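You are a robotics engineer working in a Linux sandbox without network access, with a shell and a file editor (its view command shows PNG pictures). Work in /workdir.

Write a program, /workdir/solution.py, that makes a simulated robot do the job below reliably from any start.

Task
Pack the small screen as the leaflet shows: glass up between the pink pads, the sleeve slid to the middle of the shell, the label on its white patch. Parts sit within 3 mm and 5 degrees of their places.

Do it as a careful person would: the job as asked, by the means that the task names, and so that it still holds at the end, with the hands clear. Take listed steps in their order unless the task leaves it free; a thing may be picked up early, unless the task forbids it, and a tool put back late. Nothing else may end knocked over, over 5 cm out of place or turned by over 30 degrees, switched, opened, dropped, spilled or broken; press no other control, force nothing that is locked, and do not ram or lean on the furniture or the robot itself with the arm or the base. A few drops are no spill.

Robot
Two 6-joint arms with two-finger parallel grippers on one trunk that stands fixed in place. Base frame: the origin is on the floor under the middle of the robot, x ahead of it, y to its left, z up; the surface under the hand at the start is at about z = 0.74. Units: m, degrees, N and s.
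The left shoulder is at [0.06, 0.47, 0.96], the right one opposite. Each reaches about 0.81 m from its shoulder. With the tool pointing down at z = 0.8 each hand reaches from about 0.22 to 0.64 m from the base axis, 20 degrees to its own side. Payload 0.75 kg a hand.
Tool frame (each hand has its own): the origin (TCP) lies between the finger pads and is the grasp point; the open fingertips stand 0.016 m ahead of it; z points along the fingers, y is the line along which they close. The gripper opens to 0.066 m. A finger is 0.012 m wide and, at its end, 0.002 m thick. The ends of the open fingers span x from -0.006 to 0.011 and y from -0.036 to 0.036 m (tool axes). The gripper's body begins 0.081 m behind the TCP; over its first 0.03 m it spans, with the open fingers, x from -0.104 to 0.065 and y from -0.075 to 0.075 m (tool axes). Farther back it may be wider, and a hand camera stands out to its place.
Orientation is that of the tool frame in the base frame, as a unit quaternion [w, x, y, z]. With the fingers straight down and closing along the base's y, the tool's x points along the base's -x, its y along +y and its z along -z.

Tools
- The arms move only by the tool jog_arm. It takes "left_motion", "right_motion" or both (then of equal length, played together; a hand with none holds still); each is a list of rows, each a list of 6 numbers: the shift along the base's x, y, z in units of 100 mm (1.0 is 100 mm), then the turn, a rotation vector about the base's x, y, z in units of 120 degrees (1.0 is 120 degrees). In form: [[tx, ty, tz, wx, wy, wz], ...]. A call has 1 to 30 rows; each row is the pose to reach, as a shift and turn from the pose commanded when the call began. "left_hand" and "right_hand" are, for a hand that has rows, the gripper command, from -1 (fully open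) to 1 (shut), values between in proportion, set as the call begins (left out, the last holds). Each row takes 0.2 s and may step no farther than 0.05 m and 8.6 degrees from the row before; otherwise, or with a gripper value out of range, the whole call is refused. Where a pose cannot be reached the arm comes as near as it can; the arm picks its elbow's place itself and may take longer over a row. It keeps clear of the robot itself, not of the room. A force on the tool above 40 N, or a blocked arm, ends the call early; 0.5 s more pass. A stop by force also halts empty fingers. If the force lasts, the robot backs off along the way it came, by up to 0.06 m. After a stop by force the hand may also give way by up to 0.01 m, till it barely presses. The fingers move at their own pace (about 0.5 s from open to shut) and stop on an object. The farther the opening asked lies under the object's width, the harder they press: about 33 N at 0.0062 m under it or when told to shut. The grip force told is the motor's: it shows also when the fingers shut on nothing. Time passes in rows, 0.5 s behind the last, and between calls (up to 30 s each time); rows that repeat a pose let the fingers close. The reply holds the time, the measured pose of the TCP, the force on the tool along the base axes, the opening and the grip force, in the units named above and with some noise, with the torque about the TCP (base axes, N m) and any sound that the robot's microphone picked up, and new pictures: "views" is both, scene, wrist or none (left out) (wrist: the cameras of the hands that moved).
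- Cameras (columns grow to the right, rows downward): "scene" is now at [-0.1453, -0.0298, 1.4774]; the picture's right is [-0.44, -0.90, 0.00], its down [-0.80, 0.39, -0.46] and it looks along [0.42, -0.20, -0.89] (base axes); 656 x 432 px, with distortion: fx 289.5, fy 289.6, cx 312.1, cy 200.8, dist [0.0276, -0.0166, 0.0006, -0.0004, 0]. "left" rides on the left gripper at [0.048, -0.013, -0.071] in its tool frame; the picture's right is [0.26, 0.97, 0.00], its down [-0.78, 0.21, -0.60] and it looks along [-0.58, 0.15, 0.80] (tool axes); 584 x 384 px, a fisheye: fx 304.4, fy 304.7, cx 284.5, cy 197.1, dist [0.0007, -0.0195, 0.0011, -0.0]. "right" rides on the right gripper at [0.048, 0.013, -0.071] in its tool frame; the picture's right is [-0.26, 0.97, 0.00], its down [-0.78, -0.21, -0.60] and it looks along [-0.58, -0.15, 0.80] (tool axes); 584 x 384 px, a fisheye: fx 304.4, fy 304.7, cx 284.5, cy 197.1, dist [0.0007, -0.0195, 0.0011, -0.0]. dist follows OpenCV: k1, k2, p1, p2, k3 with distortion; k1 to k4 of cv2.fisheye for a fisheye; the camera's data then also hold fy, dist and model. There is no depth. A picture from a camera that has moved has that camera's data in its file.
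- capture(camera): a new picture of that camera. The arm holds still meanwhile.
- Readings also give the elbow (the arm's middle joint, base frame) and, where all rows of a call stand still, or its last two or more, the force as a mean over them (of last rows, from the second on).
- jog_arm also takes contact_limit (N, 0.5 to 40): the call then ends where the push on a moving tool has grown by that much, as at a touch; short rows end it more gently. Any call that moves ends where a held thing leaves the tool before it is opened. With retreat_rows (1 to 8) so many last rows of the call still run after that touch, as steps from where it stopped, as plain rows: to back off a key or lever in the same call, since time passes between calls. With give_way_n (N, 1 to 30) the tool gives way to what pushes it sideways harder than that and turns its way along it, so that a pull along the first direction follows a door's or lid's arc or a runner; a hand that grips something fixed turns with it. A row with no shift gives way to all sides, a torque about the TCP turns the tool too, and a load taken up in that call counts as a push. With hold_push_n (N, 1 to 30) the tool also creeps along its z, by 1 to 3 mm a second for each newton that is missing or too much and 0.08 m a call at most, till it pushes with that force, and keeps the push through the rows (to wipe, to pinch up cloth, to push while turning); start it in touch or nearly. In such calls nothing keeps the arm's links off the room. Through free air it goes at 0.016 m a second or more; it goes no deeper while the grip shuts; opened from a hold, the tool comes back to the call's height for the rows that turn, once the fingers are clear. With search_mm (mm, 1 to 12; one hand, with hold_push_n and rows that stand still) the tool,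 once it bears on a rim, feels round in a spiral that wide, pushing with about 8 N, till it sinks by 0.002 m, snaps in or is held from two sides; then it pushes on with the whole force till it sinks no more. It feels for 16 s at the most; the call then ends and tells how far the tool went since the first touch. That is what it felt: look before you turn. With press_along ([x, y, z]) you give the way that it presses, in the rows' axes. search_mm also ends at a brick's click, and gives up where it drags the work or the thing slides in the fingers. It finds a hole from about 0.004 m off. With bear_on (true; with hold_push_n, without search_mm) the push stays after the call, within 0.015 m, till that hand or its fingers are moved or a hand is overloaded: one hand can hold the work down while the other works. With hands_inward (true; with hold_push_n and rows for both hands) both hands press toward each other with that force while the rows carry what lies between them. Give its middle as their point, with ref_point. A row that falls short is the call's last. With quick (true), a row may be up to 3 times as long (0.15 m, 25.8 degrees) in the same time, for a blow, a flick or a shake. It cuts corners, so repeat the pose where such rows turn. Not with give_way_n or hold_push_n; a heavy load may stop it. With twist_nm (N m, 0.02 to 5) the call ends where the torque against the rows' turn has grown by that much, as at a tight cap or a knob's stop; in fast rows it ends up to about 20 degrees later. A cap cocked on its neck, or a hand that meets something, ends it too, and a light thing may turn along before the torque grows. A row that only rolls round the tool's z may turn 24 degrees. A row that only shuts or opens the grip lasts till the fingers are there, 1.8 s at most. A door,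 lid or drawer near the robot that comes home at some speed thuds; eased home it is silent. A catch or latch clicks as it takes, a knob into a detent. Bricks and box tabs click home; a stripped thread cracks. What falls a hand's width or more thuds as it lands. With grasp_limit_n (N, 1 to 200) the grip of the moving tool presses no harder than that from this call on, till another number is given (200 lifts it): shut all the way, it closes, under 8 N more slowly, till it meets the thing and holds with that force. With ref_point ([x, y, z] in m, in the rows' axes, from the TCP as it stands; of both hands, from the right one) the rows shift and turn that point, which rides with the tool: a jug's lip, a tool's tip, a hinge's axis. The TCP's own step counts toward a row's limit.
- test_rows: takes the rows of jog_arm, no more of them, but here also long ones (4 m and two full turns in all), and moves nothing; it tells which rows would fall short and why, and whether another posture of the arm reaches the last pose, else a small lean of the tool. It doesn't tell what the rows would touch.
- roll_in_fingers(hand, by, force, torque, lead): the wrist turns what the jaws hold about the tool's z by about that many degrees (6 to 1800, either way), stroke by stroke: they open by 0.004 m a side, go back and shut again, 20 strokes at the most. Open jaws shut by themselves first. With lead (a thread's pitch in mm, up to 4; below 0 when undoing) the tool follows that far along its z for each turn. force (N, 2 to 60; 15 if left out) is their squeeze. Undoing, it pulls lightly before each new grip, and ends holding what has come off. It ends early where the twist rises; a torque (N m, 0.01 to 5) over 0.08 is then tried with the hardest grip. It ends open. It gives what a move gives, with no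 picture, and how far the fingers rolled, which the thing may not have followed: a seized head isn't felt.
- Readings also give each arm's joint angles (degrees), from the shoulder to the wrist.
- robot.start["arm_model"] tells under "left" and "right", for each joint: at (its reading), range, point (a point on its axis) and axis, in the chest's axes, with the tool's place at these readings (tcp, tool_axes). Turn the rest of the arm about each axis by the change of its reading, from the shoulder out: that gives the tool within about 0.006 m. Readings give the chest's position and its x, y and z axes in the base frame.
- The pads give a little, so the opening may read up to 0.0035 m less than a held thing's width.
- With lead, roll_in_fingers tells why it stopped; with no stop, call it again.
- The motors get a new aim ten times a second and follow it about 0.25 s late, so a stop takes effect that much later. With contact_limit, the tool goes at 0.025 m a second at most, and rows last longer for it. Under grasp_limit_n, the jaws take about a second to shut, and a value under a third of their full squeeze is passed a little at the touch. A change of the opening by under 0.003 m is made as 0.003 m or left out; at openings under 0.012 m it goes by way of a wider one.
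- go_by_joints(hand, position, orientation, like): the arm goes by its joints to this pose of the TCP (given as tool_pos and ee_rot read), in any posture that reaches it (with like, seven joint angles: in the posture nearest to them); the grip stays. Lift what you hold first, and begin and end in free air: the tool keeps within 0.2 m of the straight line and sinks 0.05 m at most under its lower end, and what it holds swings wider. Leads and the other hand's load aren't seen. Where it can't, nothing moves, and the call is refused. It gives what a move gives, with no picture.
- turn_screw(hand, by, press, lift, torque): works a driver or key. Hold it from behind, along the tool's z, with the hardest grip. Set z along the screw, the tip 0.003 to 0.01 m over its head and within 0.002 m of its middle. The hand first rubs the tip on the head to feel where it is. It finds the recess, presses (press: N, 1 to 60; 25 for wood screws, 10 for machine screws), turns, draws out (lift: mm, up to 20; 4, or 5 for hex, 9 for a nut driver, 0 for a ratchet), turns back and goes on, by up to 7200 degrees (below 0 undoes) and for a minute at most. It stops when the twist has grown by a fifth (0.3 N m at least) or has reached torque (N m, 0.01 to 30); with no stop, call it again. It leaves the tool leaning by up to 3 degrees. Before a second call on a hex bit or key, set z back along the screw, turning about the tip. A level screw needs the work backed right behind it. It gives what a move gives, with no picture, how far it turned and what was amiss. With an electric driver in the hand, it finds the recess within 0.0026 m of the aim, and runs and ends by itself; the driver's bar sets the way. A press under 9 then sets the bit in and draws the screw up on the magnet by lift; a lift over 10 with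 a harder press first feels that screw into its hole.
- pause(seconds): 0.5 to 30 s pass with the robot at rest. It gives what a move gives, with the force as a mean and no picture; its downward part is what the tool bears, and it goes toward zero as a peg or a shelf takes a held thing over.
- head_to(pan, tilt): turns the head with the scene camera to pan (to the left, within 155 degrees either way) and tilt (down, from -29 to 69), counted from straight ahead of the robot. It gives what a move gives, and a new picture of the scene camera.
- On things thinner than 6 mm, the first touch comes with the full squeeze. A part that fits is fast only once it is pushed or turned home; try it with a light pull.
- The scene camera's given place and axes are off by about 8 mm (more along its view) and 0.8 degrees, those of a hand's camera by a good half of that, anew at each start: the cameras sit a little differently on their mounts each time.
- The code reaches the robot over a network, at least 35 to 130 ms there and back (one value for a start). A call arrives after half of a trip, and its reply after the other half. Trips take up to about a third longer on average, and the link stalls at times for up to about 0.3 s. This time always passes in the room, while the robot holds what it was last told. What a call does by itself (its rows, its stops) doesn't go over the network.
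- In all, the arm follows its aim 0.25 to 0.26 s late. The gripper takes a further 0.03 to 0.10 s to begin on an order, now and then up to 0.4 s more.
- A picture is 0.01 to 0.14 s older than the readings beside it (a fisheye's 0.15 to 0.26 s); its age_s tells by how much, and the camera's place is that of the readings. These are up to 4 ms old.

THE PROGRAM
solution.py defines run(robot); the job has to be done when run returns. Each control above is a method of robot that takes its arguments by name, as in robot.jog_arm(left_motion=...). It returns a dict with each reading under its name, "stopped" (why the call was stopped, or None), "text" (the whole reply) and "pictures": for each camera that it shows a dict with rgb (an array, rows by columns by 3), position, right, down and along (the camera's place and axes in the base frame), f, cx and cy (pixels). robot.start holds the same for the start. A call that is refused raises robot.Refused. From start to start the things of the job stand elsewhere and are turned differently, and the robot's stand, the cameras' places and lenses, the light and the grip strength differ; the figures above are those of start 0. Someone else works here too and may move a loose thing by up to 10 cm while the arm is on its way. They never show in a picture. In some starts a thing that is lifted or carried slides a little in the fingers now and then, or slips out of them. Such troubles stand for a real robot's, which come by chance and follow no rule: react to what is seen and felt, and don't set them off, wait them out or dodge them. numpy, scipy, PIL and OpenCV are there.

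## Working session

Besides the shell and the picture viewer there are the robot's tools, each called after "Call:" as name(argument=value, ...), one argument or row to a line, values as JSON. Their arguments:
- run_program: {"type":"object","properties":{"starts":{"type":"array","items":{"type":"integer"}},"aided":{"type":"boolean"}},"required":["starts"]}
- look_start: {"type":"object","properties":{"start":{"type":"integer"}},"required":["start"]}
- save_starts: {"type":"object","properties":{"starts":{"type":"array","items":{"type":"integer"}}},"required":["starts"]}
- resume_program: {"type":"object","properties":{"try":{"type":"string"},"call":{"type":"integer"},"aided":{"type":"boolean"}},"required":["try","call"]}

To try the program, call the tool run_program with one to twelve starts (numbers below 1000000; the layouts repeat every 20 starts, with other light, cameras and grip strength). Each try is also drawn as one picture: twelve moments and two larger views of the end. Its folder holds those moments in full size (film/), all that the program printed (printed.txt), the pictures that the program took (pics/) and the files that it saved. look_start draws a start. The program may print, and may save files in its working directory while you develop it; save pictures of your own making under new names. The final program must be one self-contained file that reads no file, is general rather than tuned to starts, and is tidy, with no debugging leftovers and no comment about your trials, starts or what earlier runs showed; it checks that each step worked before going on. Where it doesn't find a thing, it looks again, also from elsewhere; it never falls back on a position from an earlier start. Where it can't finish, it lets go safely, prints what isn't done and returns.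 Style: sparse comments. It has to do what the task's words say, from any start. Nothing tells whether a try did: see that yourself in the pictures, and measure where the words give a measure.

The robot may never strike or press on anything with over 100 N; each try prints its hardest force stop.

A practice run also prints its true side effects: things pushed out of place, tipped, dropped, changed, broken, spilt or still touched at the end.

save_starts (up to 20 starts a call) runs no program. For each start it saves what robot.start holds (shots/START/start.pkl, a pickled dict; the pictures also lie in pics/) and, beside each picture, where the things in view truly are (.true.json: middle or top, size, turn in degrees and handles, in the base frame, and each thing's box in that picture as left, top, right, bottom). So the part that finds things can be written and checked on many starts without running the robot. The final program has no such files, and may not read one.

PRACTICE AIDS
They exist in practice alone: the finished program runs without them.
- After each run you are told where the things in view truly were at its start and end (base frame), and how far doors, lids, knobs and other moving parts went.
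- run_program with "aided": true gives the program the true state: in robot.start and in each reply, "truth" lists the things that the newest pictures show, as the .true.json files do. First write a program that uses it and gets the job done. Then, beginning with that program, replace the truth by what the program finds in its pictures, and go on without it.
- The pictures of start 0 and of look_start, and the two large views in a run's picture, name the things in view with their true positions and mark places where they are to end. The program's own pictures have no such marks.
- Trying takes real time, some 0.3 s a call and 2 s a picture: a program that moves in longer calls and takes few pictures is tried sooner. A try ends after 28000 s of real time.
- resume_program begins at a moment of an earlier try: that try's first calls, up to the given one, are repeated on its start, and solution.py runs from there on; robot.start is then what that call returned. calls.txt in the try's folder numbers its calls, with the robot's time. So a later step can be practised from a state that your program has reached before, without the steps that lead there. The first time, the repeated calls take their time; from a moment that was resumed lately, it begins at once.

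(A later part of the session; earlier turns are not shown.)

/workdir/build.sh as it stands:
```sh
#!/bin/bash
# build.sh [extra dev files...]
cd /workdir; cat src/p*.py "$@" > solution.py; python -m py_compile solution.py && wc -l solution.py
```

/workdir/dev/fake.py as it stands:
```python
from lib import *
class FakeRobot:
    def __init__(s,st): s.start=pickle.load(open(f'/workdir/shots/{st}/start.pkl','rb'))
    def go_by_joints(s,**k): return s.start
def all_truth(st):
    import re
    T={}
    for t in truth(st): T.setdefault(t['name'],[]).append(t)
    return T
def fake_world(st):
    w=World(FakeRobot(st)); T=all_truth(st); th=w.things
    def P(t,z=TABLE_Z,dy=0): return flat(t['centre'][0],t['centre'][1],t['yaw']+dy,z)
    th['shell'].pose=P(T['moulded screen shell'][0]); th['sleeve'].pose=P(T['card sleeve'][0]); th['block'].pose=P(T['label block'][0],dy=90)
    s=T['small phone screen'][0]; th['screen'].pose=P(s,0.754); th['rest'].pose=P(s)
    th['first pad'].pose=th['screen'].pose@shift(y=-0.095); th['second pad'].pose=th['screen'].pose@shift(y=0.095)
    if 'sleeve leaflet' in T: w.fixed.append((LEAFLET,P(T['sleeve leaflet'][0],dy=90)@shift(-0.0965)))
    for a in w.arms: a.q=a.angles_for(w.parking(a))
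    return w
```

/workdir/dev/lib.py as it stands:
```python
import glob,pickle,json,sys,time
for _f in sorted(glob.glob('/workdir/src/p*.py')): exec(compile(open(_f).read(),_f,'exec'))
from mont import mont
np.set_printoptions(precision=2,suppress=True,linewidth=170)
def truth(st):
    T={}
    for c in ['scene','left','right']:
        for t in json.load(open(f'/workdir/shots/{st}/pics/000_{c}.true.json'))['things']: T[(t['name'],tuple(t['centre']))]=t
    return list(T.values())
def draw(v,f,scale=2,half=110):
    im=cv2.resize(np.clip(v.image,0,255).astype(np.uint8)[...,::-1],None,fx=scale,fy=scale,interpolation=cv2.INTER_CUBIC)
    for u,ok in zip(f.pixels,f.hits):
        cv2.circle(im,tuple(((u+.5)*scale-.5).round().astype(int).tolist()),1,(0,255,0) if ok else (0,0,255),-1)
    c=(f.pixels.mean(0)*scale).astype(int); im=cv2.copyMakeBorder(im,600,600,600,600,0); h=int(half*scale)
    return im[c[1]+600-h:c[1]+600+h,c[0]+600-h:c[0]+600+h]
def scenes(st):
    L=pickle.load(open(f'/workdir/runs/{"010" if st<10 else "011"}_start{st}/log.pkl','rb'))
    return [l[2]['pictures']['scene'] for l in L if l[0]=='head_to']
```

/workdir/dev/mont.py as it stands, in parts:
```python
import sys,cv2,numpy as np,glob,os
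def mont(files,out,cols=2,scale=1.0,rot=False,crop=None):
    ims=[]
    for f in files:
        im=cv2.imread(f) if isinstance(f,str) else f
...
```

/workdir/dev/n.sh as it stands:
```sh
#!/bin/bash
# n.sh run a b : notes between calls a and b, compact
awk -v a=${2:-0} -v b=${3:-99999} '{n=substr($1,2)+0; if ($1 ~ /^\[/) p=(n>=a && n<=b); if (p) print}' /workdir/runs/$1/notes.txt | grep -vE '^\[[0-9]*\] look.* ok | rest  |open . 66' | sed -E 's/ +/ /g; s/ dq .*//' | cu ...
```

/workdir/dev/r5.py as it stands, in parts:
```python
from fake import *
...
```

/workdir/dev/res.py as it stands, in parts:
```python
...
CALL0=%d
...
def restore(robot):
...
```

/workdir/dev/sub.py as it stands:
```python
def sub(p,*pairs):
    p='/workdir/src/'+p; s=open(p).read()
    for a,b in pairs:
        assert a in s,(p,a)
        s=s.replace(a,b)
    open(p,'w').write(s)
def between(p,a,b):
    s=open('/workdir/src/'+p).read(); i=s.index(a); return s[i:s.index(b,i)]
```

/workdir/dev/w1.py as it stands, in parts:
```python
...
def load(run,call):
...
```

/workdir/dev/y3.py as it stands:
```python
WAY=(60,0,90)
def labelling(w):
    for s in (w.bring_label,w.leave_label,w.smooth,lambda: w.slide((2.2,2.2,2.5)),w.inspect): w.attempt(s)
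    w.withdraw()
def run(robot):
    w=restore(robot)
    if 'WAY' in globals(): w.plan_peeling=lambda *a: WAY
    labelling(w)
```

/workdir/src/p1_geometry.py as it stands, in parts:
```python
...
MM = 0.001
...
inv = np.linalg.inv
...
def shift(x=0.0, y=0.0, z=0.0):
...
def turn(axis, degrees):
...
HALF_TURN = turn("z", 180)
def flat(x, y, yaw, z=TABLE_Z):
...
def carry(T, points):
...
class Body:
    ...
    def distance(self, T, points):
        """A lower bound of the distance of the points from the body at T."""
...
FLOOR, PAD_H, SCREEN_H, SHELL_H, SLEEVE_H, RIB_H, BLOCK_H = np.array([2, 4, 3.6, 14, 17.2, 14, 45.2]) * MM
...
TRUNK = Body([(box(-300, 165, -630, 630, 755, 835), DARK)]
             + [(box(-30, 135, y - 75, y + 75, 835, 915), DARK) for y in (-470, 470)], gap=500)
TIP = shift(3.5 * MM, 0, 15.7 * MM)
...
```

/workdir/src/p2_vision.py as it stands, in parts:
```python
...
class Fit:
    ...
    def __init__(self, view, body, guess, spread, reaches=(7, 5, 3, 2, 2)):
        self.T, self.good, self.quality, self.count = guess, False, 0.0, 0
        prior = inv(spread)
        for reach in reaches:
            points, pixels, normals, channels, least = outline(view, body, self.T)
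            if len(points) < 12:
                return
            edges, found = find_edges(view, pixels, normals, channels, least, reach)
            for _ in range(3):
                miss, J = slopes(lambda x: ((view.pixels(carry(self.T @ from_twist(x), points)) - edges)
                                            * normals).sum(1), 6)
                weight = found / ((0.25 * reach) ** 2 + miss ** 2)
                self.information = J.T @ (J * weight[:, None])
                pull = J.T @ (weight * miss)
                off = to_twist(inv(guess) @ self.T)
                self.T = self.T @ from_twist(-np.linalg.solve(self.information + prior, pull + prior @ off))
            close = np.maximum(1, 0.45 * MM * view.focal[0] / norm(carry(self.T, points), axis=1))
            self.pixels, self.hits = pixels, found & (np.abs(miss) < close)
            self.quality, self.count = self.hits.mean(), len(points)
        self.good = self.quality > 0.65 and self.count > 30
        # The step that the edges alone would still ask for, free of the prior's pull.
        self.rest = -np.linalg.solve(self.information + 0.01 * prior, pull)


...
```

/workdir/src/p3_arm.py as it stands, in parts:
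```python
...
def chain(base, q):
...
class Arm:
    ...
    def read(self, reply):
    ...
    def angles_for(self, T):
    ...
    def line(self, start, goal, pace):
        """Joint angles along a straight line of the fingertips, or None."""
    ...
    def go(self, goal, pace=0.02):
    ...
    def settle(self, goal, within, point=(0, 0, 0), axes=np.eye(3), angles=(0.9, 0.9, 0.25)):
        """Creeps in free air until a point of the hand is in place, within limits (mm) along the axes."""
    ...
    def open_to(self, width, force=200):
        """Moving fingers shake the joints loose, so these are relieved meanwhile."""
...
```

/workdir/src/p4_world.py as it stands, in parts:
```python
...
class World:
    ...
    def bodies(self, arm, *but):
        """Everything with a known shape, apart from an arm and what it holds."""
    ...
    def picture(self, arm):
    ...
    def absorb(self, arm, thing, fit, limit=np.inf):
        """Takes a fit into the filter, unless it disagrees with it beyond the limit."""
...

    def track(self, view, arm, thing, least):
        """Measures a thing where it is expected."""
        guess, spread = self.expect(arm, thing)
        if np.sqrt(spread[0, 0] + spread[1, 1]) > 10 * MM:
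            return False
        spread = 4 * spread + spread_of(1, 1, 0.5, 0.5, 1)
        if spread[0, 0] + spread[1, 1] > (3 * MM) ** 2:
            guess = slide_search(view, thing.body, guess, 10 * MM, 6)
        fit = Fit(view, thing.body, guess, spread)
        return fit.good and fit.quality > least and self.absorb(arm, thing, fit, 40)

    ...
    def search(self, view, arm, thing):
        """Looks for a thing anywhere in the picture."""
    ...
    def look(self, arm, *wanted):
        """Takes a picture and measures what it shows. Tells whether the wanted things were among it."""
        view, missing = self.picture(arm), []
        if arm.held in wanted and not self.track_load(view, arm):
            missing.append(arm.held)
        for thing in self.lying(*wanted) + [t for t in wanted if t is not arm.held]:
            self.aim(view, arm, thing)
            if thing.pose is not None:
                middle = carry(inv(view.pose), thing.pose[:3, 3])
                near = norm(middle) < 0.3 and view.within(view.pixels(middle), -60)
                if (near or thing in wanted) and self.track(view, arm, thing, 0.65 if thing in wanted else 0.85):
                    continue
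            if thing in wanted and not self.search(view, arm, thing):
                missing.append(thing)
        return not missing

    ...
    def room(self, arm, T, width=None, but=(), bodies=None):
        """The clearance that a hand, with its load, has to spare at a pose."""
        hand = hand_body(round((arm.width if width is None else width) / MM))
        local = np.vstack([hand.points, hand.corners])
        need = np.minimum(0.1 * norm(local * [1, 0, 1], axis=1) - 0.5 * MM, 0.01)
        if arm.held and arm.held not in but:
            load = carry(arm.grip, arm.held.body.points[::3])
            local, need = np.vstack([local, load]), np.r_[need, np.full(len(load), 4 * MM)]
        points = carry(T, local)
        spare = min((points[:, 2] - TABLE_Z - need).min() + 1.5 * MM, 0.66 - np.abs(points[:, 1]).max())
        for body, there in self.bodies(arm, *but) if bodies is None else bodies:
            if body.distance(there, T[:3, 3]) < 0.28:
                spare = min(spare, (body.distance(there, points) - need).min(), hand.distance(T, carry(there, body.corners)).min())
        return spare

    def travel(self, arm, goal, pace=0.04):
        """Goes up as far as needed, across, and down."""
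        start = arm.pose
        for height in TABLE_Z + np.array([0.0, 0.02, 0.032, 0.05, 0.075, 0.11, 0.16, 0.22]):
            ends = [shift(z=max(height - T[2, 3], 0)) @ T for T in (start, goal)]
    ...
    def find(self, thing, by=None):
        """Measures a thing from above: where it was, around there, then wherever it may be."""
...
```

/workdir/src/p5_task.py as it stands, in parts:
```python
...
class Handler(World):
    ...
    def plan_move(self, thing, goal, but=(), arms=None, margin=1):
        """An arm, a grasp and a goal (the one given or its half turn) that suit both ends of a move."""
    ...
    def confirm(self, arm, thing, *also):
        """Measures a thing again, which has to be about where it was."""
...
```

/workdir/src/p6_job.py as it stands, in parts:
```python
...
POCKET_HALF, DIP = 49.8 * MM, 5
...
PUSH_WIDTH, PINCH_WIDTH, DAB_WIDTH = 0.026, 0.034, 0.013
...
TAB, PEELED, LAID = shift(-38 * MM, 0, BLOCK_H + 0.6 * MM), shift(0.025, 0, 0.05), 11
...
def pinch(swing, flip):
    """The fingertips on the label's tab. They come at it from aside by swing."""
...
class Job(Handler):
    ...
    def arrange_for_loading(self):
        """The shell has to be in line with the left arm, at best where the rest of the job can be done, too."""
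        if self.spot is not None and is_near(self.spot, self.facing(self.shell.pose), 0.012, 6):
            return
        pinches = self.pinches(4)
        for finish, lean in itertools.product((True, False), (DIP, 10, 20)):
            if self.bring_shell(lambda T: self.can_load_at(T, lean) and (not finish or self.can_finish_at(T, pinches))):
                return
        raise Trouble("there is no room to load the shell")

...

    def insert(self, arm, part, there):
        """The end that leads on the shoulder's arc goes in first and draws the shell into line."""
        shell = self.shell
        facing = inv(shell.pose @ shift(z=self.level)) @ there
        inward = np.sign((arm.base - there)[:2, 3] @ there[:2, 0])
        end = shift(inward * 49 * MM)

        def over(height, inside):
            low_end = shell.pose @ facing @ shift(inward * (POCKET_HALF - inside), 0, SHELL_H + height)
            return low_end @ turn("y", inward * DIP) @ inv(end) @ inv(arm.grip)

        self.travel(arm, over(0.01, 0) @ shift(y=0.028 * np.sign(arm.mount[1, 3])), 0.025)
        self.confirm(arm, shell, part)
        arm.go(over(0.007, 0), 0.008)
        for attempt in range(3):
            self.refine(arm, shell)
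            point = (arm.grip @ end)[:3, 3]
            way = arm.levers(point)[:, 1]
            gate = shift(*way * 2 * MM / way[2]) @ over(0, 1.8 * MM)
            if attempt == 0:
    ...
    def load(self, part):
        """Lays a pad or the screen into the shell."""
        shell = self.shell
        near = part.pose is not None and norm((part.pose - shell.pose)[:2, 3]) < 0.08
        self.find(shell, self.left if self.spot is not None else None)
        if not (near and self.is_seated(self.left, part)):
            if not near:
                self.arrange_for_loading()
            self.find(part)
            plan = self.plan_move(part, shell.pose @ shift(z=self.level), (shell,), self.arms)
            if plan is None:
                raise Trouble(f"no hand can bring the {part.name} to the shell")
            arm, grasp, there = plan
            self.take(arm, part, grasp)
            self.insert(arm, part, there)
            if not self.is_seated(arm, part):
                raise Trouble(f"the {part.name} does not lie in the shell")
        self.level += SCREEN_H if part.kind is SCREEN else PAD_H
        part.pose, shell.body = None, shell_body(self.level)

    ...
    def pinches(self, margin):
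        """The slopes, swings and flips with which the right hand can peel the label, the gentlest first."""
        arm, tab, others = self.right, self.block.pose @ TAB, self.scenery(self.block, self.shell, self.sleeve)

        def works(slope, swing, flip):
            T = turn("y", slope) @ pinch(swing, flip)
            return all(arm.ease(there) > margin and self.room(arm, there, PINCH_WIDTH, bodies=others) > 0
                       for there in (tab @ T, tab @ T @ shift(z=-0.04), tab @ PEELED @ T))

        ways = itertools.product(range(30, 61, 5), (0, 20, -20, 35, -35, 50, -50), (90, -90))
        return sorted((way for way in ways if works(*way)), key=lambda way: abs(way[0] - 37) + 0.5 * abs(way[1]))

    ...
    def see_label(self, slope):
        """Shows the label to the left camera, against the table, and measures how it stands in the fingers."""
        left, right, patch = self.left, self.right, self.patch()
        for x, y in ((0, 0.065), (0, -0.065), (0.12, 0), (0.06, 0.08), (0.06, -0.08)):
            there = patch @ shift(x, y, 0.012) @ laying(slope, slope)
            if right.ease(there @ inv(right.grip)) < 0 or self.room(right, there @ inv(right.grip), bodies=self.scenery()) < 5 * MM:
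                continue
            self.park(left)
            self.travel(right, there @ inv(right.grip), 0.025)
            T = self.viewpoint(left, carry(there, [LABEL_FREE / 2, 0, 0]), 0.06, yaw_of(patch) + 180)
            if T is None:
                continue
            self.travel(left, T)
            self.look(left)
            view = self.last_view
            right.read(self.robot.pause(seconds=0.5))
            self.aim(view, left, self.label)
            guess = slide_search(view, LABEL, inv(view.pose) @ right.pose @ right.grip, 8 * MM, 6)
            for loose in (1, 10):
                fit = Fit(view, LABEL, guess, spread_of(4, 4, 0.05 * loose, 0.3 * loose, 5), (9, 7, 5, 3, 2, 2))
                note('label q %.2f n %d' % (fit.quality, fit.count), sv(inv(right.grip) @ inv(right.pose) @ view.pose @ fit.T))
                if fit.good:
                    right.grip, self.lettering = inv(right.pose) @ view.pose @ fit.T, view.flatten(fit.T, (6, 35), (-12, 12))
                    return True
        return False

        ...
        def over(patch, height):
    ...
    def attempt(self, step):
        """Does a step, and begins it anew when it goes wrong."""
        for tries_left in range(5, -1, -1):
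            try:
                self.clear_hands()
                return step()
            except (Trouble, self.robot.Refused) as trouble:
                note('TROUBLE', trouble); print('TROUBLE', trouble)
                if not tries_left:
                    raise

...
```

```bash
cd /workdir/dev; cat > w2.py <<'EOF'
from w1 import *
import re
def L_(run): return [l for l in pickle.load(open('/workdir/runs/'+run+'/log.pkl','rb')) if l[0] not in('dev','fit')]
np.set_printoptions(precision=3)
L=L_('037_start20')
for i in [*range(124,129),*range(148,156),*range(172,181),*range(197,206)]:
    n,k,r=L[i]
    if 't' in r: print(i,n[:5],len(k.get('left_motion',[])),r['t'],np.round(r['left_tool_pos'],3),r['left_width'],r['left_grip_force'],(r.get('stopped') or '')[:20],re.findall(r'sound.*',r['text']))
EOF
python w2.py; grep -h "left the tool" ../runs/0{19,22,23,27}*/notes.txt | cut -c1-90; grep -il "slip" ../runs/*/notes.txt
```

```text
124 jog_a 5 190.5 [0.412 0.122 0.781] 0.0484 8.0  []
126 jog_a 20 195.8 [0.297 0.019 0.784] 0.0308 0.1 stopped in row 15 (l []
127 go_by 0 196.6 [0.297 0.019 0.784] 0.0162 0.1  []
128 jog_a 8 198.9 [0.296 0.021 0.812] 0.0 24.5  []
148 pause 0 231.5 [0.322 0.039 0.77 ] 0.0484 9.3  []
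149 jog_a 5 233.1 [0.321 0.04  0.78 ] 0.0484 8.4  []
151 jog_a 8 236.6 [0.279 0.003 0.782] 0.0484 8.1  []
153 jog_a 8 240.2 [0.322 0.036 0.782] 0.0194 0.1 stopped in row 7 (le []
154 go_by 0 241.1 [0.322 0.036 0.782] 0.0 14.9  []
155 jog_a 8 243.4 [0.322 0.036 0.811] 0.0 14.0  []
172 pause 0 269.2 [0.308 0.029 0.771] 0.0484 8.6  []
173 jog_a 5 270.8 [0.308 0.03  0.78 ] 0.0484 8.8  []
175 jog_a 7 273.1 [0.279 0.003 0.783] 0.0484 8.9  []
177 jog_a 7 275.6 [0.307 0.027 0.783] 0.0484 9.0  []
179 jog_a 4 277.4 [0.308 0.025 0.776] 0.0484 8.7  []
180 jog_a 5 279.1 [0.309 0.024 0.775] 0.0484 9.4  []
197 jog_a 2 303.3 [0.308 0.026 0.77 ] 0.066 0.0  []
198 jog_a 1 304.9 [0.308 0.026 0.77 ] 0.0485 8.9  []
199 pause 0 307.5 [0.308 0.026 0.77 ] 0.0484 8.8  []
200 jog_a 5 309.1 [0.307 0.026 0.781] 0.0421 0.1 stopped in row 5 (le []
201 go_by 0 310.0 [0.307 0.026 0.782] 0.0286 0.1  []
202 jog_a 8 312.2 [0.306 0.027 0.81 ] 0.0 13.8  []
203 jog_a 3 313.5 [0.306 0.027 0.81 ] 0.066 0.0  []
204 jog_a 14 316.9 [0.266 0.016 0.866] 0.066 0.0  []
<run_path>.Trouble: the left arm was stopped: stopped in row 10 (left hand): the held thin
<run_path>.Trouble: the left arm was stopped: stopped in row 10 (left hand): the held thin
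[83] TROUBLE the left arm was stopped: stopped in row 11 (left hand): the held thing left 
[82] TROUBLE the left arm was stopped: stopped in row 4 (left hand): the held thing left t
[105] TROUBLE the left arm was stopped: stopped in row 4 (left hand): the held thing left 
[235] TROUBLE the left arm was stopped: stopped in row 4 (left hand): the held thing left 
[252] TROUBLE the left arm was stopped: stopped in row 5 (left hand): the held thing left 
[272] TROUBLE the left arm was stopped: stopped in row 5 (left hand): the held thing left 
[291] TROUBLE the left arm was stopped: stopped in row 4 (left hand): the held thing left 
[87] TROUBLE the left arm was stopped: stopped in row 5 (left hand): the held thing left t
[107] TROUBLE the left arm was stopped: stopped in row 5 (left hand): the held thing left 
[125] TROUBLE the left arm was stopped: stopped in row 5 (left hand): the held thing left 
[232] TROUBLE the left arm was stopped: stopped in row 5 (left hand): the held thing left 
[251] TROUBLE the left arm was stopped: stopped in row 4 (left hand): the held thing left 
[269] TROUBLE the left arm was stopped: stopped in row 5 (left hand): the held thing left 
```

```bash
cd /workdir/dev; cat > w2.py <<'EOF'
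import glob,re,pickle,numpy as np,os
for f in sorted(glob.glob('/workdir/runs/0[123]*/notes.txt')):
    r=f.split('/')[3]
    if int(r[:3])<17: continue
    first=True; out=[]; n=0
    for l in open(f):
        if re.search(r'open . [\d.]+ -> ([\d.]+) f ([1-9])',l) and 'open' in l: first=True
        m=re.match(r'\[(\d+)\]\s+load (.*?) q .* inn \((.*?)\) grip (.*)',l)
        if m:
            v=np.array(m[3].replace('|','').split(),float); n+=1
            if 'FAILED' in l: out.append(f'[{m[1]}] {m[2]} FAILED')
            elif not first and (np.abs(v[:3]).max()>1.5 or np.abs(v[3:]).max()>2.5): out.append(f'[{m[1]}] {m[2]} {v[[0,2,4]]}')
            first=False
        if 'left the tool' in l or 'held thin' in l: out.append(l.split()[0][:8]+' LEFT')
    if out: print(r,n,'; '.join(out)[:330])
EOF
python w2.py
```

```text
017_start12 1 [40] shell FAILED
018_start12 10 [90] first pad FAILED; [172] second pad [ 0.   0.4 -5.3]
019_start12 1 <run_pat LEFT
022_start2 2 <run_pat LEFT
023_start12 1 [83] LEFT
024_start12 48 [97] first pad [-0.3 -3.7 -5.1]; [105] first pad [-0.4 -6.4  0.4]; [144] screen [ 0.1 -4.7  0.4]; [235] first pad [11.2 -8.3  0.8]; [239] first pad [-11.2   0.   -0. ]; [241] first pad [-0.2  1.3 -6. ]
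024_start2 19 [43] first pad [-0.2 -3.2  3.5]; [116] first pad [ 0.2 -2.5 -2.8]; [125] first pad [-0.2 -2.3  0.9]
024_start4 49 [95] first pad [ 0.8 -5.3 -6.4]; [97] first pad [-0.5 -4.1  6.5]; [101] first pad [ 0.1  3.8 -6.7]; [103] first pad [-0.5 -3.8  6.7]; [160] first pad [ 0.7 -5.8 -5.3]; [224] first pad [ 0.9 -5.2 -5.8]
026_start12 37 [242] second pad [-0.1  0.5  0.4]; [244] second pad [-7.1 -9.9 14. ]; [247] second pad [-4.3 -6.2  5.4]; [250] second pad [  5.2 -15.3 -16.5]; [254] second pad [ -6.8 -20.3   1.5]; [307] first pad [-2.9  4.   0.4]; [309] first pad [ 0.9 -8.1 17.2]; [312] first pad [-2.5 -8.9  2.9]; [315] first pad [  1.7 -13.9 -17.7]; [318] firs
026_start2 33 [125] first pad [-0.1 -2.4  1.6]; [216] second pad [-0.6  1.1 -1.3]; [218] second pad [  4.9 -20.5   1.3]; [221] second pad [  6.4 -11.2  -2.6]; [228] second pad [  7.  -21.4   0.1]; [280] first pad [-0.1  5.5  3.5]; [282] first pad [  2.6 -19.4  -0.4]; [285] first pad [ 1.6 -7.4  0.1]; [291] first pad [ -0.7 -12.2   3.5]; [353]
026_start4 40 [315] first pad [0.3 1.9 1.5]; [317] first pad [ 0.1 -3.4 -1.4]; [394] second pad [-7.8  7.4 -0.2]; [396] second pad [ -2.7 -16.9  -0. ]; [399] second pad [-4.7 -4.6  1.1]; [405] second pad [-12.   -8.1   0.3]
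026_start7 40 [76] second pad [  0.2 -12.1   0.2]; [82] second pad [ 1.8  0.5 -0.1]; [84] second pad [ 1.4 -9.2 -0. ]; [198] second pad [1.2 2.4 0.1]; [200] second pad [  5.3 -18.9   0.8]; [203] second pad [ 4.1 -8.6  0.9]; [206] second pad [ 0.6  1.7 -0.1]; [210] second pad [  5.6 -15.5  -0.2]; [331] second pad [-1.6  6.1 -8.9]; [333] second
027_start2 17 [82] LEFT; [105] LEFT; [235] LEFT; [252] LEFT; [272] LEFT; [291] LEFT
027_start4 19 [87] LEFT; [107] LEFT; [125] LEFT; [232] LEFT; [251] LEFT; [269] LEFT
031_start3 14 [58] shell FAILED; [87] sleeve FAILED
037_start20 16 [127] LEFT; [154] LEFT; [201] LEFT
037_start24 25 [55] shell [ 1.7 -0.2  0.8]
037_start31 14 [88] first pad [-0.4 -3.2  1.2]; [124] first pad [-0.1 -3.   3.5]; [158] first pad [ 0.  -2.8  1.9]
```

```bash
cd /workdir; cat > /tmp/e.py <<'EOF'
exec(open('/workdir/dev/sub.py').read())
sub('p2_vision.py',("self.good = self.quality > 0.65 and self.count > 30","self.good = self.count > 16 and self.quality > (0.65 if self.count > 30 else 0.85)"))
sub('p4_world.py',("""            if fit.good:
                if thing.pose is not None and self.absorb""","""            if fit.good and fit.count > 30:
                if thing.pose is not None and self.absorb"""),
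("(near or thing in wanted) and self.track(view, arm, thing, 0.65 if thing in wanted else 0.85):","(near or thing in wanted) and self.track(view, arm, thing, thing in wanted):"),
("def track(self, view, arm, thing, least):","def track(self, view, arm, thing, wanted):"),
("return fit.good and fit.quality > least and self.absorb(arm, thing, fit, 40)","return fit.good and (wanted or fit.quality > 0.85 and fit.count > 30) and self.absorb(arm, thing, fit, 40)"),
("""        for body, there in self.bodies(arm, *but) if bodies is None else bodies:
            if body.distance(there, T[:3, 3]) < 0.28:
                spare = min(spare, (body.distance(there, points) - need).min(), hand.distance(T, carry(there, body.corners)).min())
        return spare
""","""        for body, there in self.bodies(arm, *but) if bodies is None else bodies:
            if body.distance(there, T[:3, 3]) < 0.28:
                spare = min(spare, (body.distance(there, points) - need).min(),
                            hand.distance(T, carry(there, body.corners)).min())
        # The robot keeps clear of its trunk by its own reckoning.
        q = arm.angles_for(T)
        reckoned = T if q is None else chain(arm.base, q)[-1] @ TIP
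        return min(spare, TRUNK.distance(inv(reckoned), local).min() - 9 * MM)
"""))
sub('p6_job.py',
("itertools.product((True, False), (DIP, 10, 20))","itertools.product((True, False), (DIP, DIP + 10, DIP + 20))"),
("@ shift(y=0.028 * np.sign(arm.mount[1, 3])), 0.025)","@ shift(y=0.032 * np.sign(arm.mount[1, 3])), 0.025)"),
("range(30, 61, 5), (0, 20","range(30, 76, 5), (0, 20"),
("for tries_left in range(5, -1, -1):","for tries_left in range(9, -1, -1):"),
(between('p6_job.py','    def insert','        def over(height, inside)'),'''    def dipped(self, arm):
        """The pocket's frame, tilted to bring down the end that is nearer to an arm."""
        return self.facing(self.shell.pose, (self.shell.pose - arm.base)[:3, 3]) @ shift(z=self.level) @ turn("y", -DIP)

    def insert(self, arm, part, there):
        """The end that leads on the shoulder's arc goes in first and draws the shell into line."""
        shell, end = self.shell, shift(-49 * MM)
        facing = inv(shell.pose) @ self.facing(shell.pose, self.dipped(arm)[:3, 0])
        if there[:3, 0] @ self.dipped(arm)[:3, 0] < 0:
            arm.grip = arm.grip @ HALF_TURN

'''),
("shift(inward * (POCKET_HALF - inside), 0, SHELL_H + height)","shift(inside - POCKET_HALF, 0, SHELL_H + height)"),
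("turn(\"y\", inward * DIP)","turn(\"y\", -DIP)"),
("""            plan = self.plan_move(part, shell.pose @ shift(z=self.level), (shell,), self.arms)
            if plan is None:""","""            plans = (self.plan_move(part, self.dipped(arm), (shell,), [arm]) for arm in self.arms)
            plan = next(filter(None, plans), None)
            if plan is None:"""),
)
EOF
python /tmp/e.py; grep -n "def insert" -A32 src/p6_job.py | head -50
```

```text
144:    def insert(self, arm, part, there):
145-        """The end that leads on the shoulder's arc goes in first and draws the shell into line."""
146-        shell, end = self.shell, shift(-49 * MM)
147-        facing = inv(shell.pose) @ self.facing(shell.pose, self.dipped(arm)[:3, 0])
148-        if there[:3, 0] @ self.dipped(arm)[:3, 0] < 0:
149-            arm.grip = arm.grip @ HALF_TURN
150-
151-        def over(height, inside):
152-            low_end = shell.pose @ facing @ shift(inside - POCKET_HALF, 0, SHELL_H + height)
153-            return low_end @ turn("y", -DIP) @ inv(end) @ inv(arm.grip)
154-
155-        self.travel(arm, over(0.01, 0) @ shift(y=0.032 * np.sign(arm.mount[1, 3])), 0.025)
156-        self.confirm(arm, shell, part)
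157-        arm.go(over(0.007, 0), 0.008)
158-        for attempt in range(3):
159-            self.refine(arm, shell)
160-            point = (arm.grip @ end)[:3, 3]
161-            way = arm.levers(point)[:, 1]
162-            gate = shift(*way * 2 * MM / way[2]) @ over(0, 1.8 * MM)
163-            if attempt == 0:
164-                arm.go(gate, 0.005)
165-            note('gate', sv(inv(shell.pose @ facing) @ arm.pose @ arm.grip @ end))
166-            arm.settle(gate, (0.8, 0.25, 1) if attempt else (2, 1, 1.5), point, np.c_[shell.pose[:3, :2], unit(way)])
167-        note('gate', sv(inv(shell.pose @ facing) @ arm.pose @ arm.grip @ end))
168-        arm.sink_to(TABLE_Z + self.level + max(MM, arm.pose[2, 3] - carry(arm.pose, point)[2] - 0.5 * MM))
169-        note('down', sv(inv(shell.pose @ facing) @ arm.pose @ arm.grip))
170-        self.loosen(shell, 3)
171-        shell.look = "loaded"
172-        self.release(arm, 0.06)
173-        arm.open_to(OPEN)
174-
175-    def load(self, part):
176-        """Lays a pad or the screen into the shell."""
```

```bash
cd /workdir; cat > /tmp/e.py <<'EOF'
exec(open('/workdir/dev/sub.py').read())
sub('p6_job.py',
(between('p6_job.py','        shell, end = self.shell, shift(-49','        def over(height, inside)'),'''        shell, outward = self.shell, self.dipped(arm)[:3, 0]
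        facing = inv(shell.pose) @ self.facing(shell.pose, outward)
        end = inv(there) @ self.facing(there, outward) @ shift(-49 * MM)

'''))
EOF
python /tmp/e.py; cat > dev/y4.py <<'EOF'
def run(robot):
    w=restore(robot); arm,block=w.right,w.block
    w.find(block,arm); print(w.pinches(3)[:8])
    slope,swing,flip=WAY; hold=pinch(swing,flip); on_tab=turn("y",slope)@hold
    arm.open_to(PINCH_WIDTH)
    w.travel(arm, block.pose @ TAB @ on_tab @ shift(z=-0.04))
    for back in (0.015, 0):
        w.confirm(arm, block)
        arm.go(block.pose @ TAB @ on_tab @ shift(z=-back), 0.006)
    tab = block.pose @ TAB
    arm.settle(tab @ on_tab, (1.2, 1.2, 1.2), angles=(2, 2, 2)); arm.picture()
    for wd in (0.026,0.018,0.012):
        arm.open_to(wd); arm.picture()
    arm.open_to(0,20); arm.picture()
    arm.held, arm.grip = w.label, inv(hold)
    arm.go(tab @ PEELED @ on_tab, 0.004); arm.picture()
    w.sleeve.pose=flat(0.38,-0.1,-64)@shift(y=-0.0); P=w.sleeve.pose; w.shell.pose=None
    w.see_label(40); arm.picture()
EOF
cd dev; (echo "WAY=(70,-20,90)"; cat y4.py) > y3.py; python res.py 037_start26 250 y3.py
```

```text
1826 solution.py
```

Call:
resume_program(
  try="037_start26",
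  call=250,
)

```text
start 26: the program ran to its end; ended at 582 s after 35 calls; force stops 0; side effects: pack label is still touched; picture: runs/039_start26/film.png
truly, at the start (base frame, m): moulded screen shell middle [0.348, -0.098, 0.747], turned 144.0 degrees; foam pad middle [0.326, 0.077, 0.756], turned -14.0 degrees; small phone screen middle [0.349, 0.17, 0.756], turned -14.0 degrees; foam pad middle [0.372, 0.262, 0.756], turned -14.0 degrees; card sleeve middle [0.454, -0.276, 0.749], turned -82.0 degrees; sleeve label middle [0.307, -0.394, 0.785], turned 1.0 degrees; label block middle [0.334, -0.393, 0.762], turned -89.0 degrees; ribbed pad rest middle [0.349, 0.17, 0.747], turned -104.0 degrees; sleeve leaflet middle [0.614, -0.058, 0.873], turned -92.0 degrees
truly, at the end (base frame, m): moulded screen shell middle [0.279, -0.058, 0.747], turned -67.0 degrees; foam pad middle [0.278, -0.058, 0.751], turned 113.0 degrees; card sleeve middle [0.454, -0.276, 0.749], turned -82.0 degrees; sleeve label middle [0.321, -0.12, 0.783], turned 115.0 degrees; label block middle [0.334, -0.393, 0.762], turned -89.0 degrees; ribbed pad rest middle [0.349, 0.17, 0.747], turned -104.0 degrees; sleeve leaflet middle [0.614, -0.058, 0.873], turned -92.0 degrees
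[(65, 20, -90), (65, -20, 90), (65, -20, -90), (70, 20, -90), (70, -20, 90), (65, 35, -90), (65, -35, 90), (60, -50, 90)]
```

```bash
cd /workdir; dev/n.sh 039_start26 | tail -22; cd dev; python show.py 039_start26 263-300 raw s=1.2 c=4 crop=170,130,430,380 g=0.7
```

```text
[254] r block q 1.00 n 228 d 207 chi 3.5 inn (-1.3 -0.5 -0.0 | -0.1 -0.0 0.1) (331.8 -394.5 740.0 | -0.0 0.0 0.9)
[255] open r 34.0 -> 34.0 f 0.0 moved [-0.03 0.99 -0.08]
[258] r block q 0.81 n 193 d 186 chi 2.3 inn (-1.8 -0.4 -0.4 | -0.2 0.0 -0.2) (332.2 -394.1 740.0 | -0.0 0.0 0.8)
[260] r block q 0.88 n 173 d 163 chi 0.7 inn (0.2 0.3 0.3 | 0.1 -0.1 -0.0) (331.8 -394.1 740.0 | -0.0 0.0 0.8)
[264] settle r 3 off (1.3 -0.8 -0.2 | -0.0 0.2 -0.6)
[266] open r 26.0 -> 25.9 f 0.1 moved [ 1.61 -1.34 0.39]
[268] open r 18.0 -> 18.1 f 0.1 moved [-0.81 -0.94 -0.66]
[270] open r 12.0 -> 11.9 f 0.1 moved [ 1.2 -0.79 0.24]
[273] open r 0.0 -> 0.0 f 31.7 moved [ 8.57 -0.26 5.53]
[284] label q 1.00 n 178 (3.8 -2.0 0.0 | -0.2 0.1 -0.5)
[265, 267, 269, 271, 274, 278, 283, 285]
```

View /workdir/v/a.png

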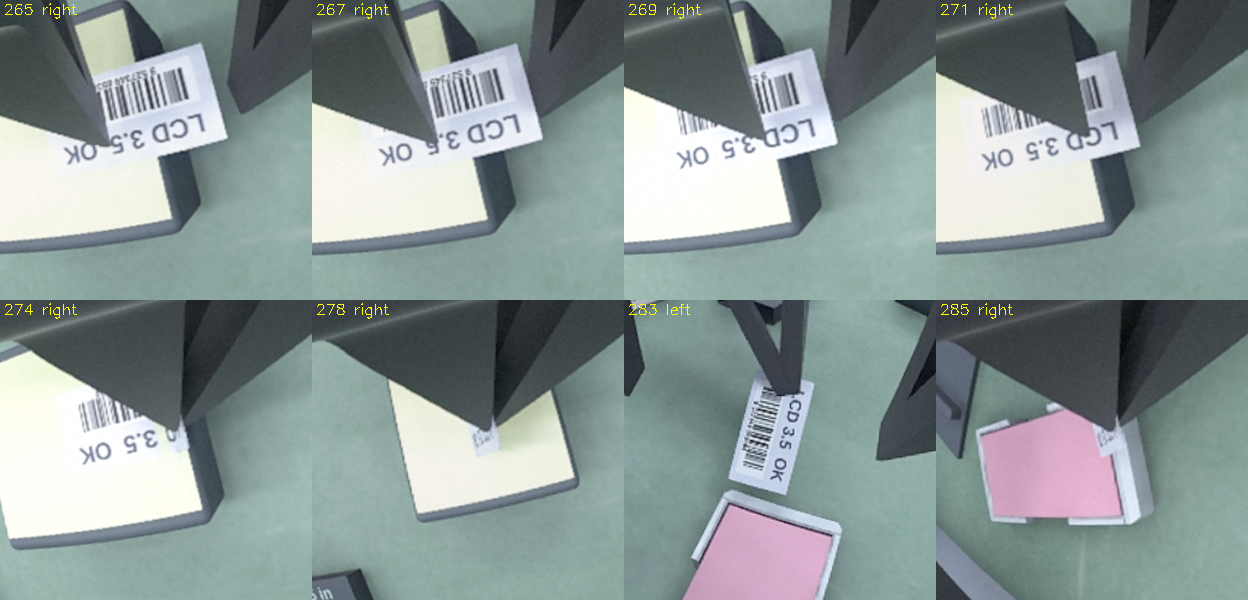

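```bash
cd /workdir/dev; cat > lg.py <<'EOF'
from w1 import *
import re
run,a,b,side=sys.argv[1],int(sys.argv[2]),int(sys.argv[3]),sys.argv[4]
d='/workdir/runs/'+run
L=[l for l in pickle.load(open(d+'/log.pkl','rb')) if l[0] not in('dev','fit')]
m=re.search(r'^CALL0=(\d+)',open(d+'/solution.py').read(),re.M); L=[('x',{},{})]*(int(m[1]) if m else 0)+L
for i in range(a,min(b+1,len(L))):
    n,k,r=L[i]
    if 't' in r: print(i,n[:5],len(k.get(side+'_motion',[])),r['t'],(np.array(r[side+'_tool_pos'])*1000).round(1),np.delete(r[side+'_joint angles'],2),'w',r[side+'_width'],r[side+'_grip_force'],'F',r[side+'_ft_force'],(r.get('stopped') or '')[:20])
EOF
python lg.py 039_start26 263 277 right; sed -i 's/for wd in (0.026,0.018,0.012):/for wd in WDS:/' y4.py;  (echo "WAY=(65,20,-90); WDS=()"; cat y4.py) > y3.py; python res.py 037_start26 250 y3.py
```

```text
263 jog_a 2 547.0 [ 289.1 -400.1  801.6] [  0.6   0.4 159.1  87.5  19.8   3.1] w 0.034 0.1 F [2.8, 0.7, -2.5] 
264 jog_a 2 548.1 [ 286.1 -398.7  800.2] [  0.5   0.7 159.4  88.   20.3   2. ] w 0.034 0.0 F [0.5, 0.6, 0.5] 
266 jog_a 3 549.6 [ 286.7 -399.1  800.4] [  0.5   0.7 159.4  88.7  20.2   1.3] w 0.0259 0.1 F [-0.2, -0.3, 1.6] 
268 jog_a 3 550.9 [ 285.1 -399.2  799.5] [  0.5   0.7 159.5  87.8  20.2   1.9] w 0.0181 0.1 F [-1.3, -0.4, -1.2] 
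270 jog_a 3 552.2 [ 285.4 -399.1  799.6] [  0.5   0.7 159.6  88.4  20.2   1.3] w 0.0119 0.1 F [-0.5, -1.2, 0.4] 
272 jog_a 1 553.7 [ 292.3 -398.3  805.3] [  0.2  -0.1 159.1  89.4  20.7   0.4] w 0.0 32.1 F [2.4, 1.2, 7.3] 
273 pause 0 556.3 [ 292.7 -398.5  804.8] [  0.2   0.1 159.   89.3  20.7   0.6] w 0.0 31.7 F [3.1, 1.2, 5.2] 
275 jog_a 20 561.0 [ 302.2 -399.3  825.3] [ -1.4  -4.3 156.3  70.9  23.9  19.1] w 0.0 31.4 F [-1.6, 0.7, -2.4] 
276 jog_a 20 565.6 [ 312.9 -399.6  850.6] [  0.1  -9.4 152.1  50.1  27.2  43.3] w 0.0 31.6 F [-0.4, 0.2, -2.9] 
277 jog_a 4 567.0 [ 313.2 -399.5  850.9] [  0.1  -9.4 152.   50.1  27.2  43.3] w 0.0 31.3 F [-0.3, -0.6, -1.7] 
1826 solution.py
```

Call:
resume_program(
  try="037_start26",
  call=250,
)

```text
start 26: the program ran to its end; ended at 576 s after 28 calls; force stops 0; side effects: pack label is still touched; picture: runs/040_start26/film.png
truly, at the start (base frame, m): moulded screen shell middle [0.348, -0.098, 0.747], turned 144.0 degrees; foam pad middle [0.326, 0.077, 0.756], turned -14.0 degrees; small phone screen middle [0.349, 0.17, 0.756], turned -14.0 degrees; foam pad middle [0.372, 0.262, 0.756], turned -14.0 degrees; card sleeve middle [0.454, -0.276, 0.749], turned -82.0 degrees; sleeve label middle [0.307, -0.394, 0.785], turned 1.0 degrees; label block middle [0.334, -0.393, 0.762], turned -89.0 degrees; ribbed pad rest middle [0.349, 0.17, 0.747], turned -104.0 degrees; sleeve leaflet middle [0.614, -0.058, 0.873], turned -92.0 degrees
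truly, at the end (base frame, m): moulded screen shell middle [0.279, -0.058, 0.747], turned -67.0 degrees; foam pad middle [0.279, -0.058, 0.744], turned 113.0 degrees; small phone screen middle [0.278, -0.057, 0.748], turned 113.0 degrees; foam pad middle [0.278, -0.058, 0.751], turned 113.0 degrees; card sleeve middle [0.454, -0.276, 0.749], turned -82.0 degrees; sleeve label middle [0.319, -0.121, 0.783], turned 116.0 degrees; label block middle [0.334, -0.393, 0.762], turned -89.0 degrees; ribbed pad rest middle [0.349, 0.17, 0.747], turned -104.0 degrees; sleeve leaflet middle [0.614, -0.058, 0.873], turned -92.0 degrees
[(65, 20, -90), (65, -20, 90), (65, -20, -90), (70, 20, -90), (70, -20, 90), (65, 35, -90), (65, -35, 90), (60, -50, 90)]
```

```bash
cd /workdir; dev/n.sh 040_start26 | tail -4; cd dev; python lg.py 040_start26 261 272 right; python show.py 040_start26 262-300 raw s=1.2 c=5 crop=170,130,430,380 g=0.7
```

```text
[260] r block q 0.88 n 183 d 166 chi 1.2 inn (-0.5 0.0 0.0 | 0.1 0.3 0.1) (331.7 -394.1 740.0 | -0.0 0.0 0.9)
[262] settle r 1 off (0.4 0.3 0.5 | -0.5 0.2 0.4)
[265] open r 0.0 -> 0.0 f 15.0 moved [2.74 0.02 3.1 ]
[277] label q 1.00 n 176 (2.0 -1.7 0.1 | -0.5 -0.4 0.0)
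261 jog_a 7 543.5 [ 290.7 -378.6  801.8] [ 46.7   7.9 149.9 -63.   36.3  18. ] w 0.034 0.1 F [-0.4, 1.0, 1.9] 
262 jog_a 2 544.4 [ 289.4 -381.7  800.5] [ 46.1   8.  150.2 -62.7  36.   17.7] w 0.034 0.0 F [-0.3, 1.9, 0.3] 
264 jog_a 1 545.9 [ 293.4 -381.   804.1] [ 45.9   7.5 149.8 -62.8  36.4  17.3] w 0.0 15.7 F [2.7, -2.6, 3.3] 
265 pause 0 548.5 [ 293.  -380.9  803.9] [ 45.8   7.5 149.7 -62.4  36.4  16.8] w 0.0 15.0 F [0.8, -1.2, 2.6] 
267 jog_a 20 553.2 [ 314.9 -380.9  851.7] [ 42.1  -1.7 145.2 -51.1  42.4  -2.6] w 0.0 14.7 F [0.0, 0.4, -1.6] 
268 jog_a 2 554.2 [ 314.6 -381.7  852. ] [ 42.1  -1.7 145.2 -50.9  42.7  -2.9] w 0.0 15.1 F [-0.8, -0.4, -2.3] 
270 jog_a 20 558.9 [ 328.9 -302.5  839.4] [ 32.7  14.1 118.   -1.4  58.7  27.8] w 0.0 14.5 F [-3.3, -1.4, 1.0] 
271 jog_a 20 563.5 [ 327.5 -210.1  815.1] [ 25.5  24.3 117.   47.6  54.1  85.5] w 0.0 15.0 F [0.3, 0.9, 1.4] 
272 jog_a 18 567.7 [ 318.  -142.   800.7] [ 33.   27.7 128.8 101.5  43.4 105.2] w 0.0 14.9 F [1.7, 0.4, 0.2] 
[263, 266, 269, 276, 278]
```

View /workdir/v/a.png

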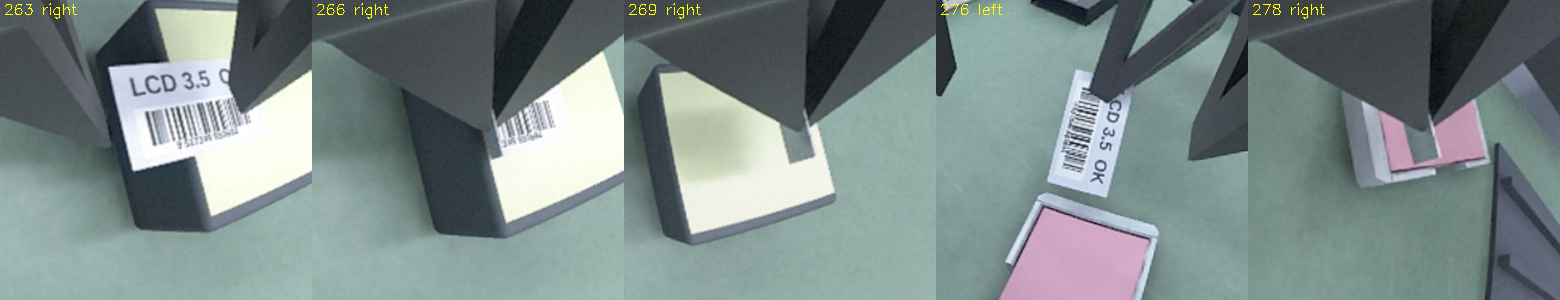

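```bash
cd /workdir; ./build.sh dev/hook.py; cd dev; python r5.py | cut -c1-100
```

```text
1793 solution.py
0 (0.30 0.01 -62/0) 1 5 (60, -20, 90) (40, (30, 0)) 0.4s
1 (0.26 -0.03 -88/-20) 1 5 (50, -35, 90) (45, (30, 180)) 0.9s
2 (0.30 0.01 -62/0) 1 5 (35, -20, 90) (40, (30, 0)) 0.6s
3 (0.30 0.01 -62/0) 1 5 (35, 20, 90) (40, (30, 0)) 0.5s
4 (0.30 0.03 -61/0) 1 5 (60, 0, -90) (40, (30, 0)) 0.4s
5 (0.30 0.01 -62/0) 1 5 (35, 20, -90) (40, (30, 0)) 0.6s
6 (0.30 -0.07 -66/0) 1 5 (65, 20, -90) (55, (40, 0)) 0.5s
7 (0.28 0.03 -73/-10) 1 5 (35, -20, 90) (40, (20, 180)) 0.6s
8 (0.28 0.01 -74/-10) 1 5 (45, 0, -90) (40, (20, 180)) 0.7s
9 (0.30 0.01 -72/-10) 1 5 (50, 0, 90) (50, (30, 180)) 1.0s
10 (0.30 -0.03 -64/0) 1 5 (35, 0, 90) (40, (30, 0)) 0.4s
11 (0.26 -0.11 -80/-10) (0.32 -0.23 -69/0) -1 10 (50, 20, 90) (40, (30, 0)) 7.3s
12 (0.30 -0.03 -64/0) 1 5 (35, 0, 90) (40, (30, 0)) 0.4s
13 (0.30 -0.03 -64/0) 1 5 (35, 20, -90) (40, (30, 0)) 0.5s
14 (0.40 0.01 -73/-19) 1 5 (45, 0, 90) (55, (40, 0)) 0.8s
15 (0.30 -0.07 -66/0) 1 5 (40, 20, 90) (40, (40, 0)) 0.5s
16 (0.26 0.01 -86/-20) 1 5 (50, 0, 90) (40, (20, 180)) 0.6s
17 (0.30 0.01 -62/0) 1 5 (50, 20, 90) (40, (30, 0)) 0.5s
18 (0.30 0.01 -62/0) 1 5 (45, -20, -90) (40, (30, 0)) 0.6s
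19 (0.26 0.01 -86/-20) 1 5 (40, -20, 90) (40, (20, 180)) 0.6s
```

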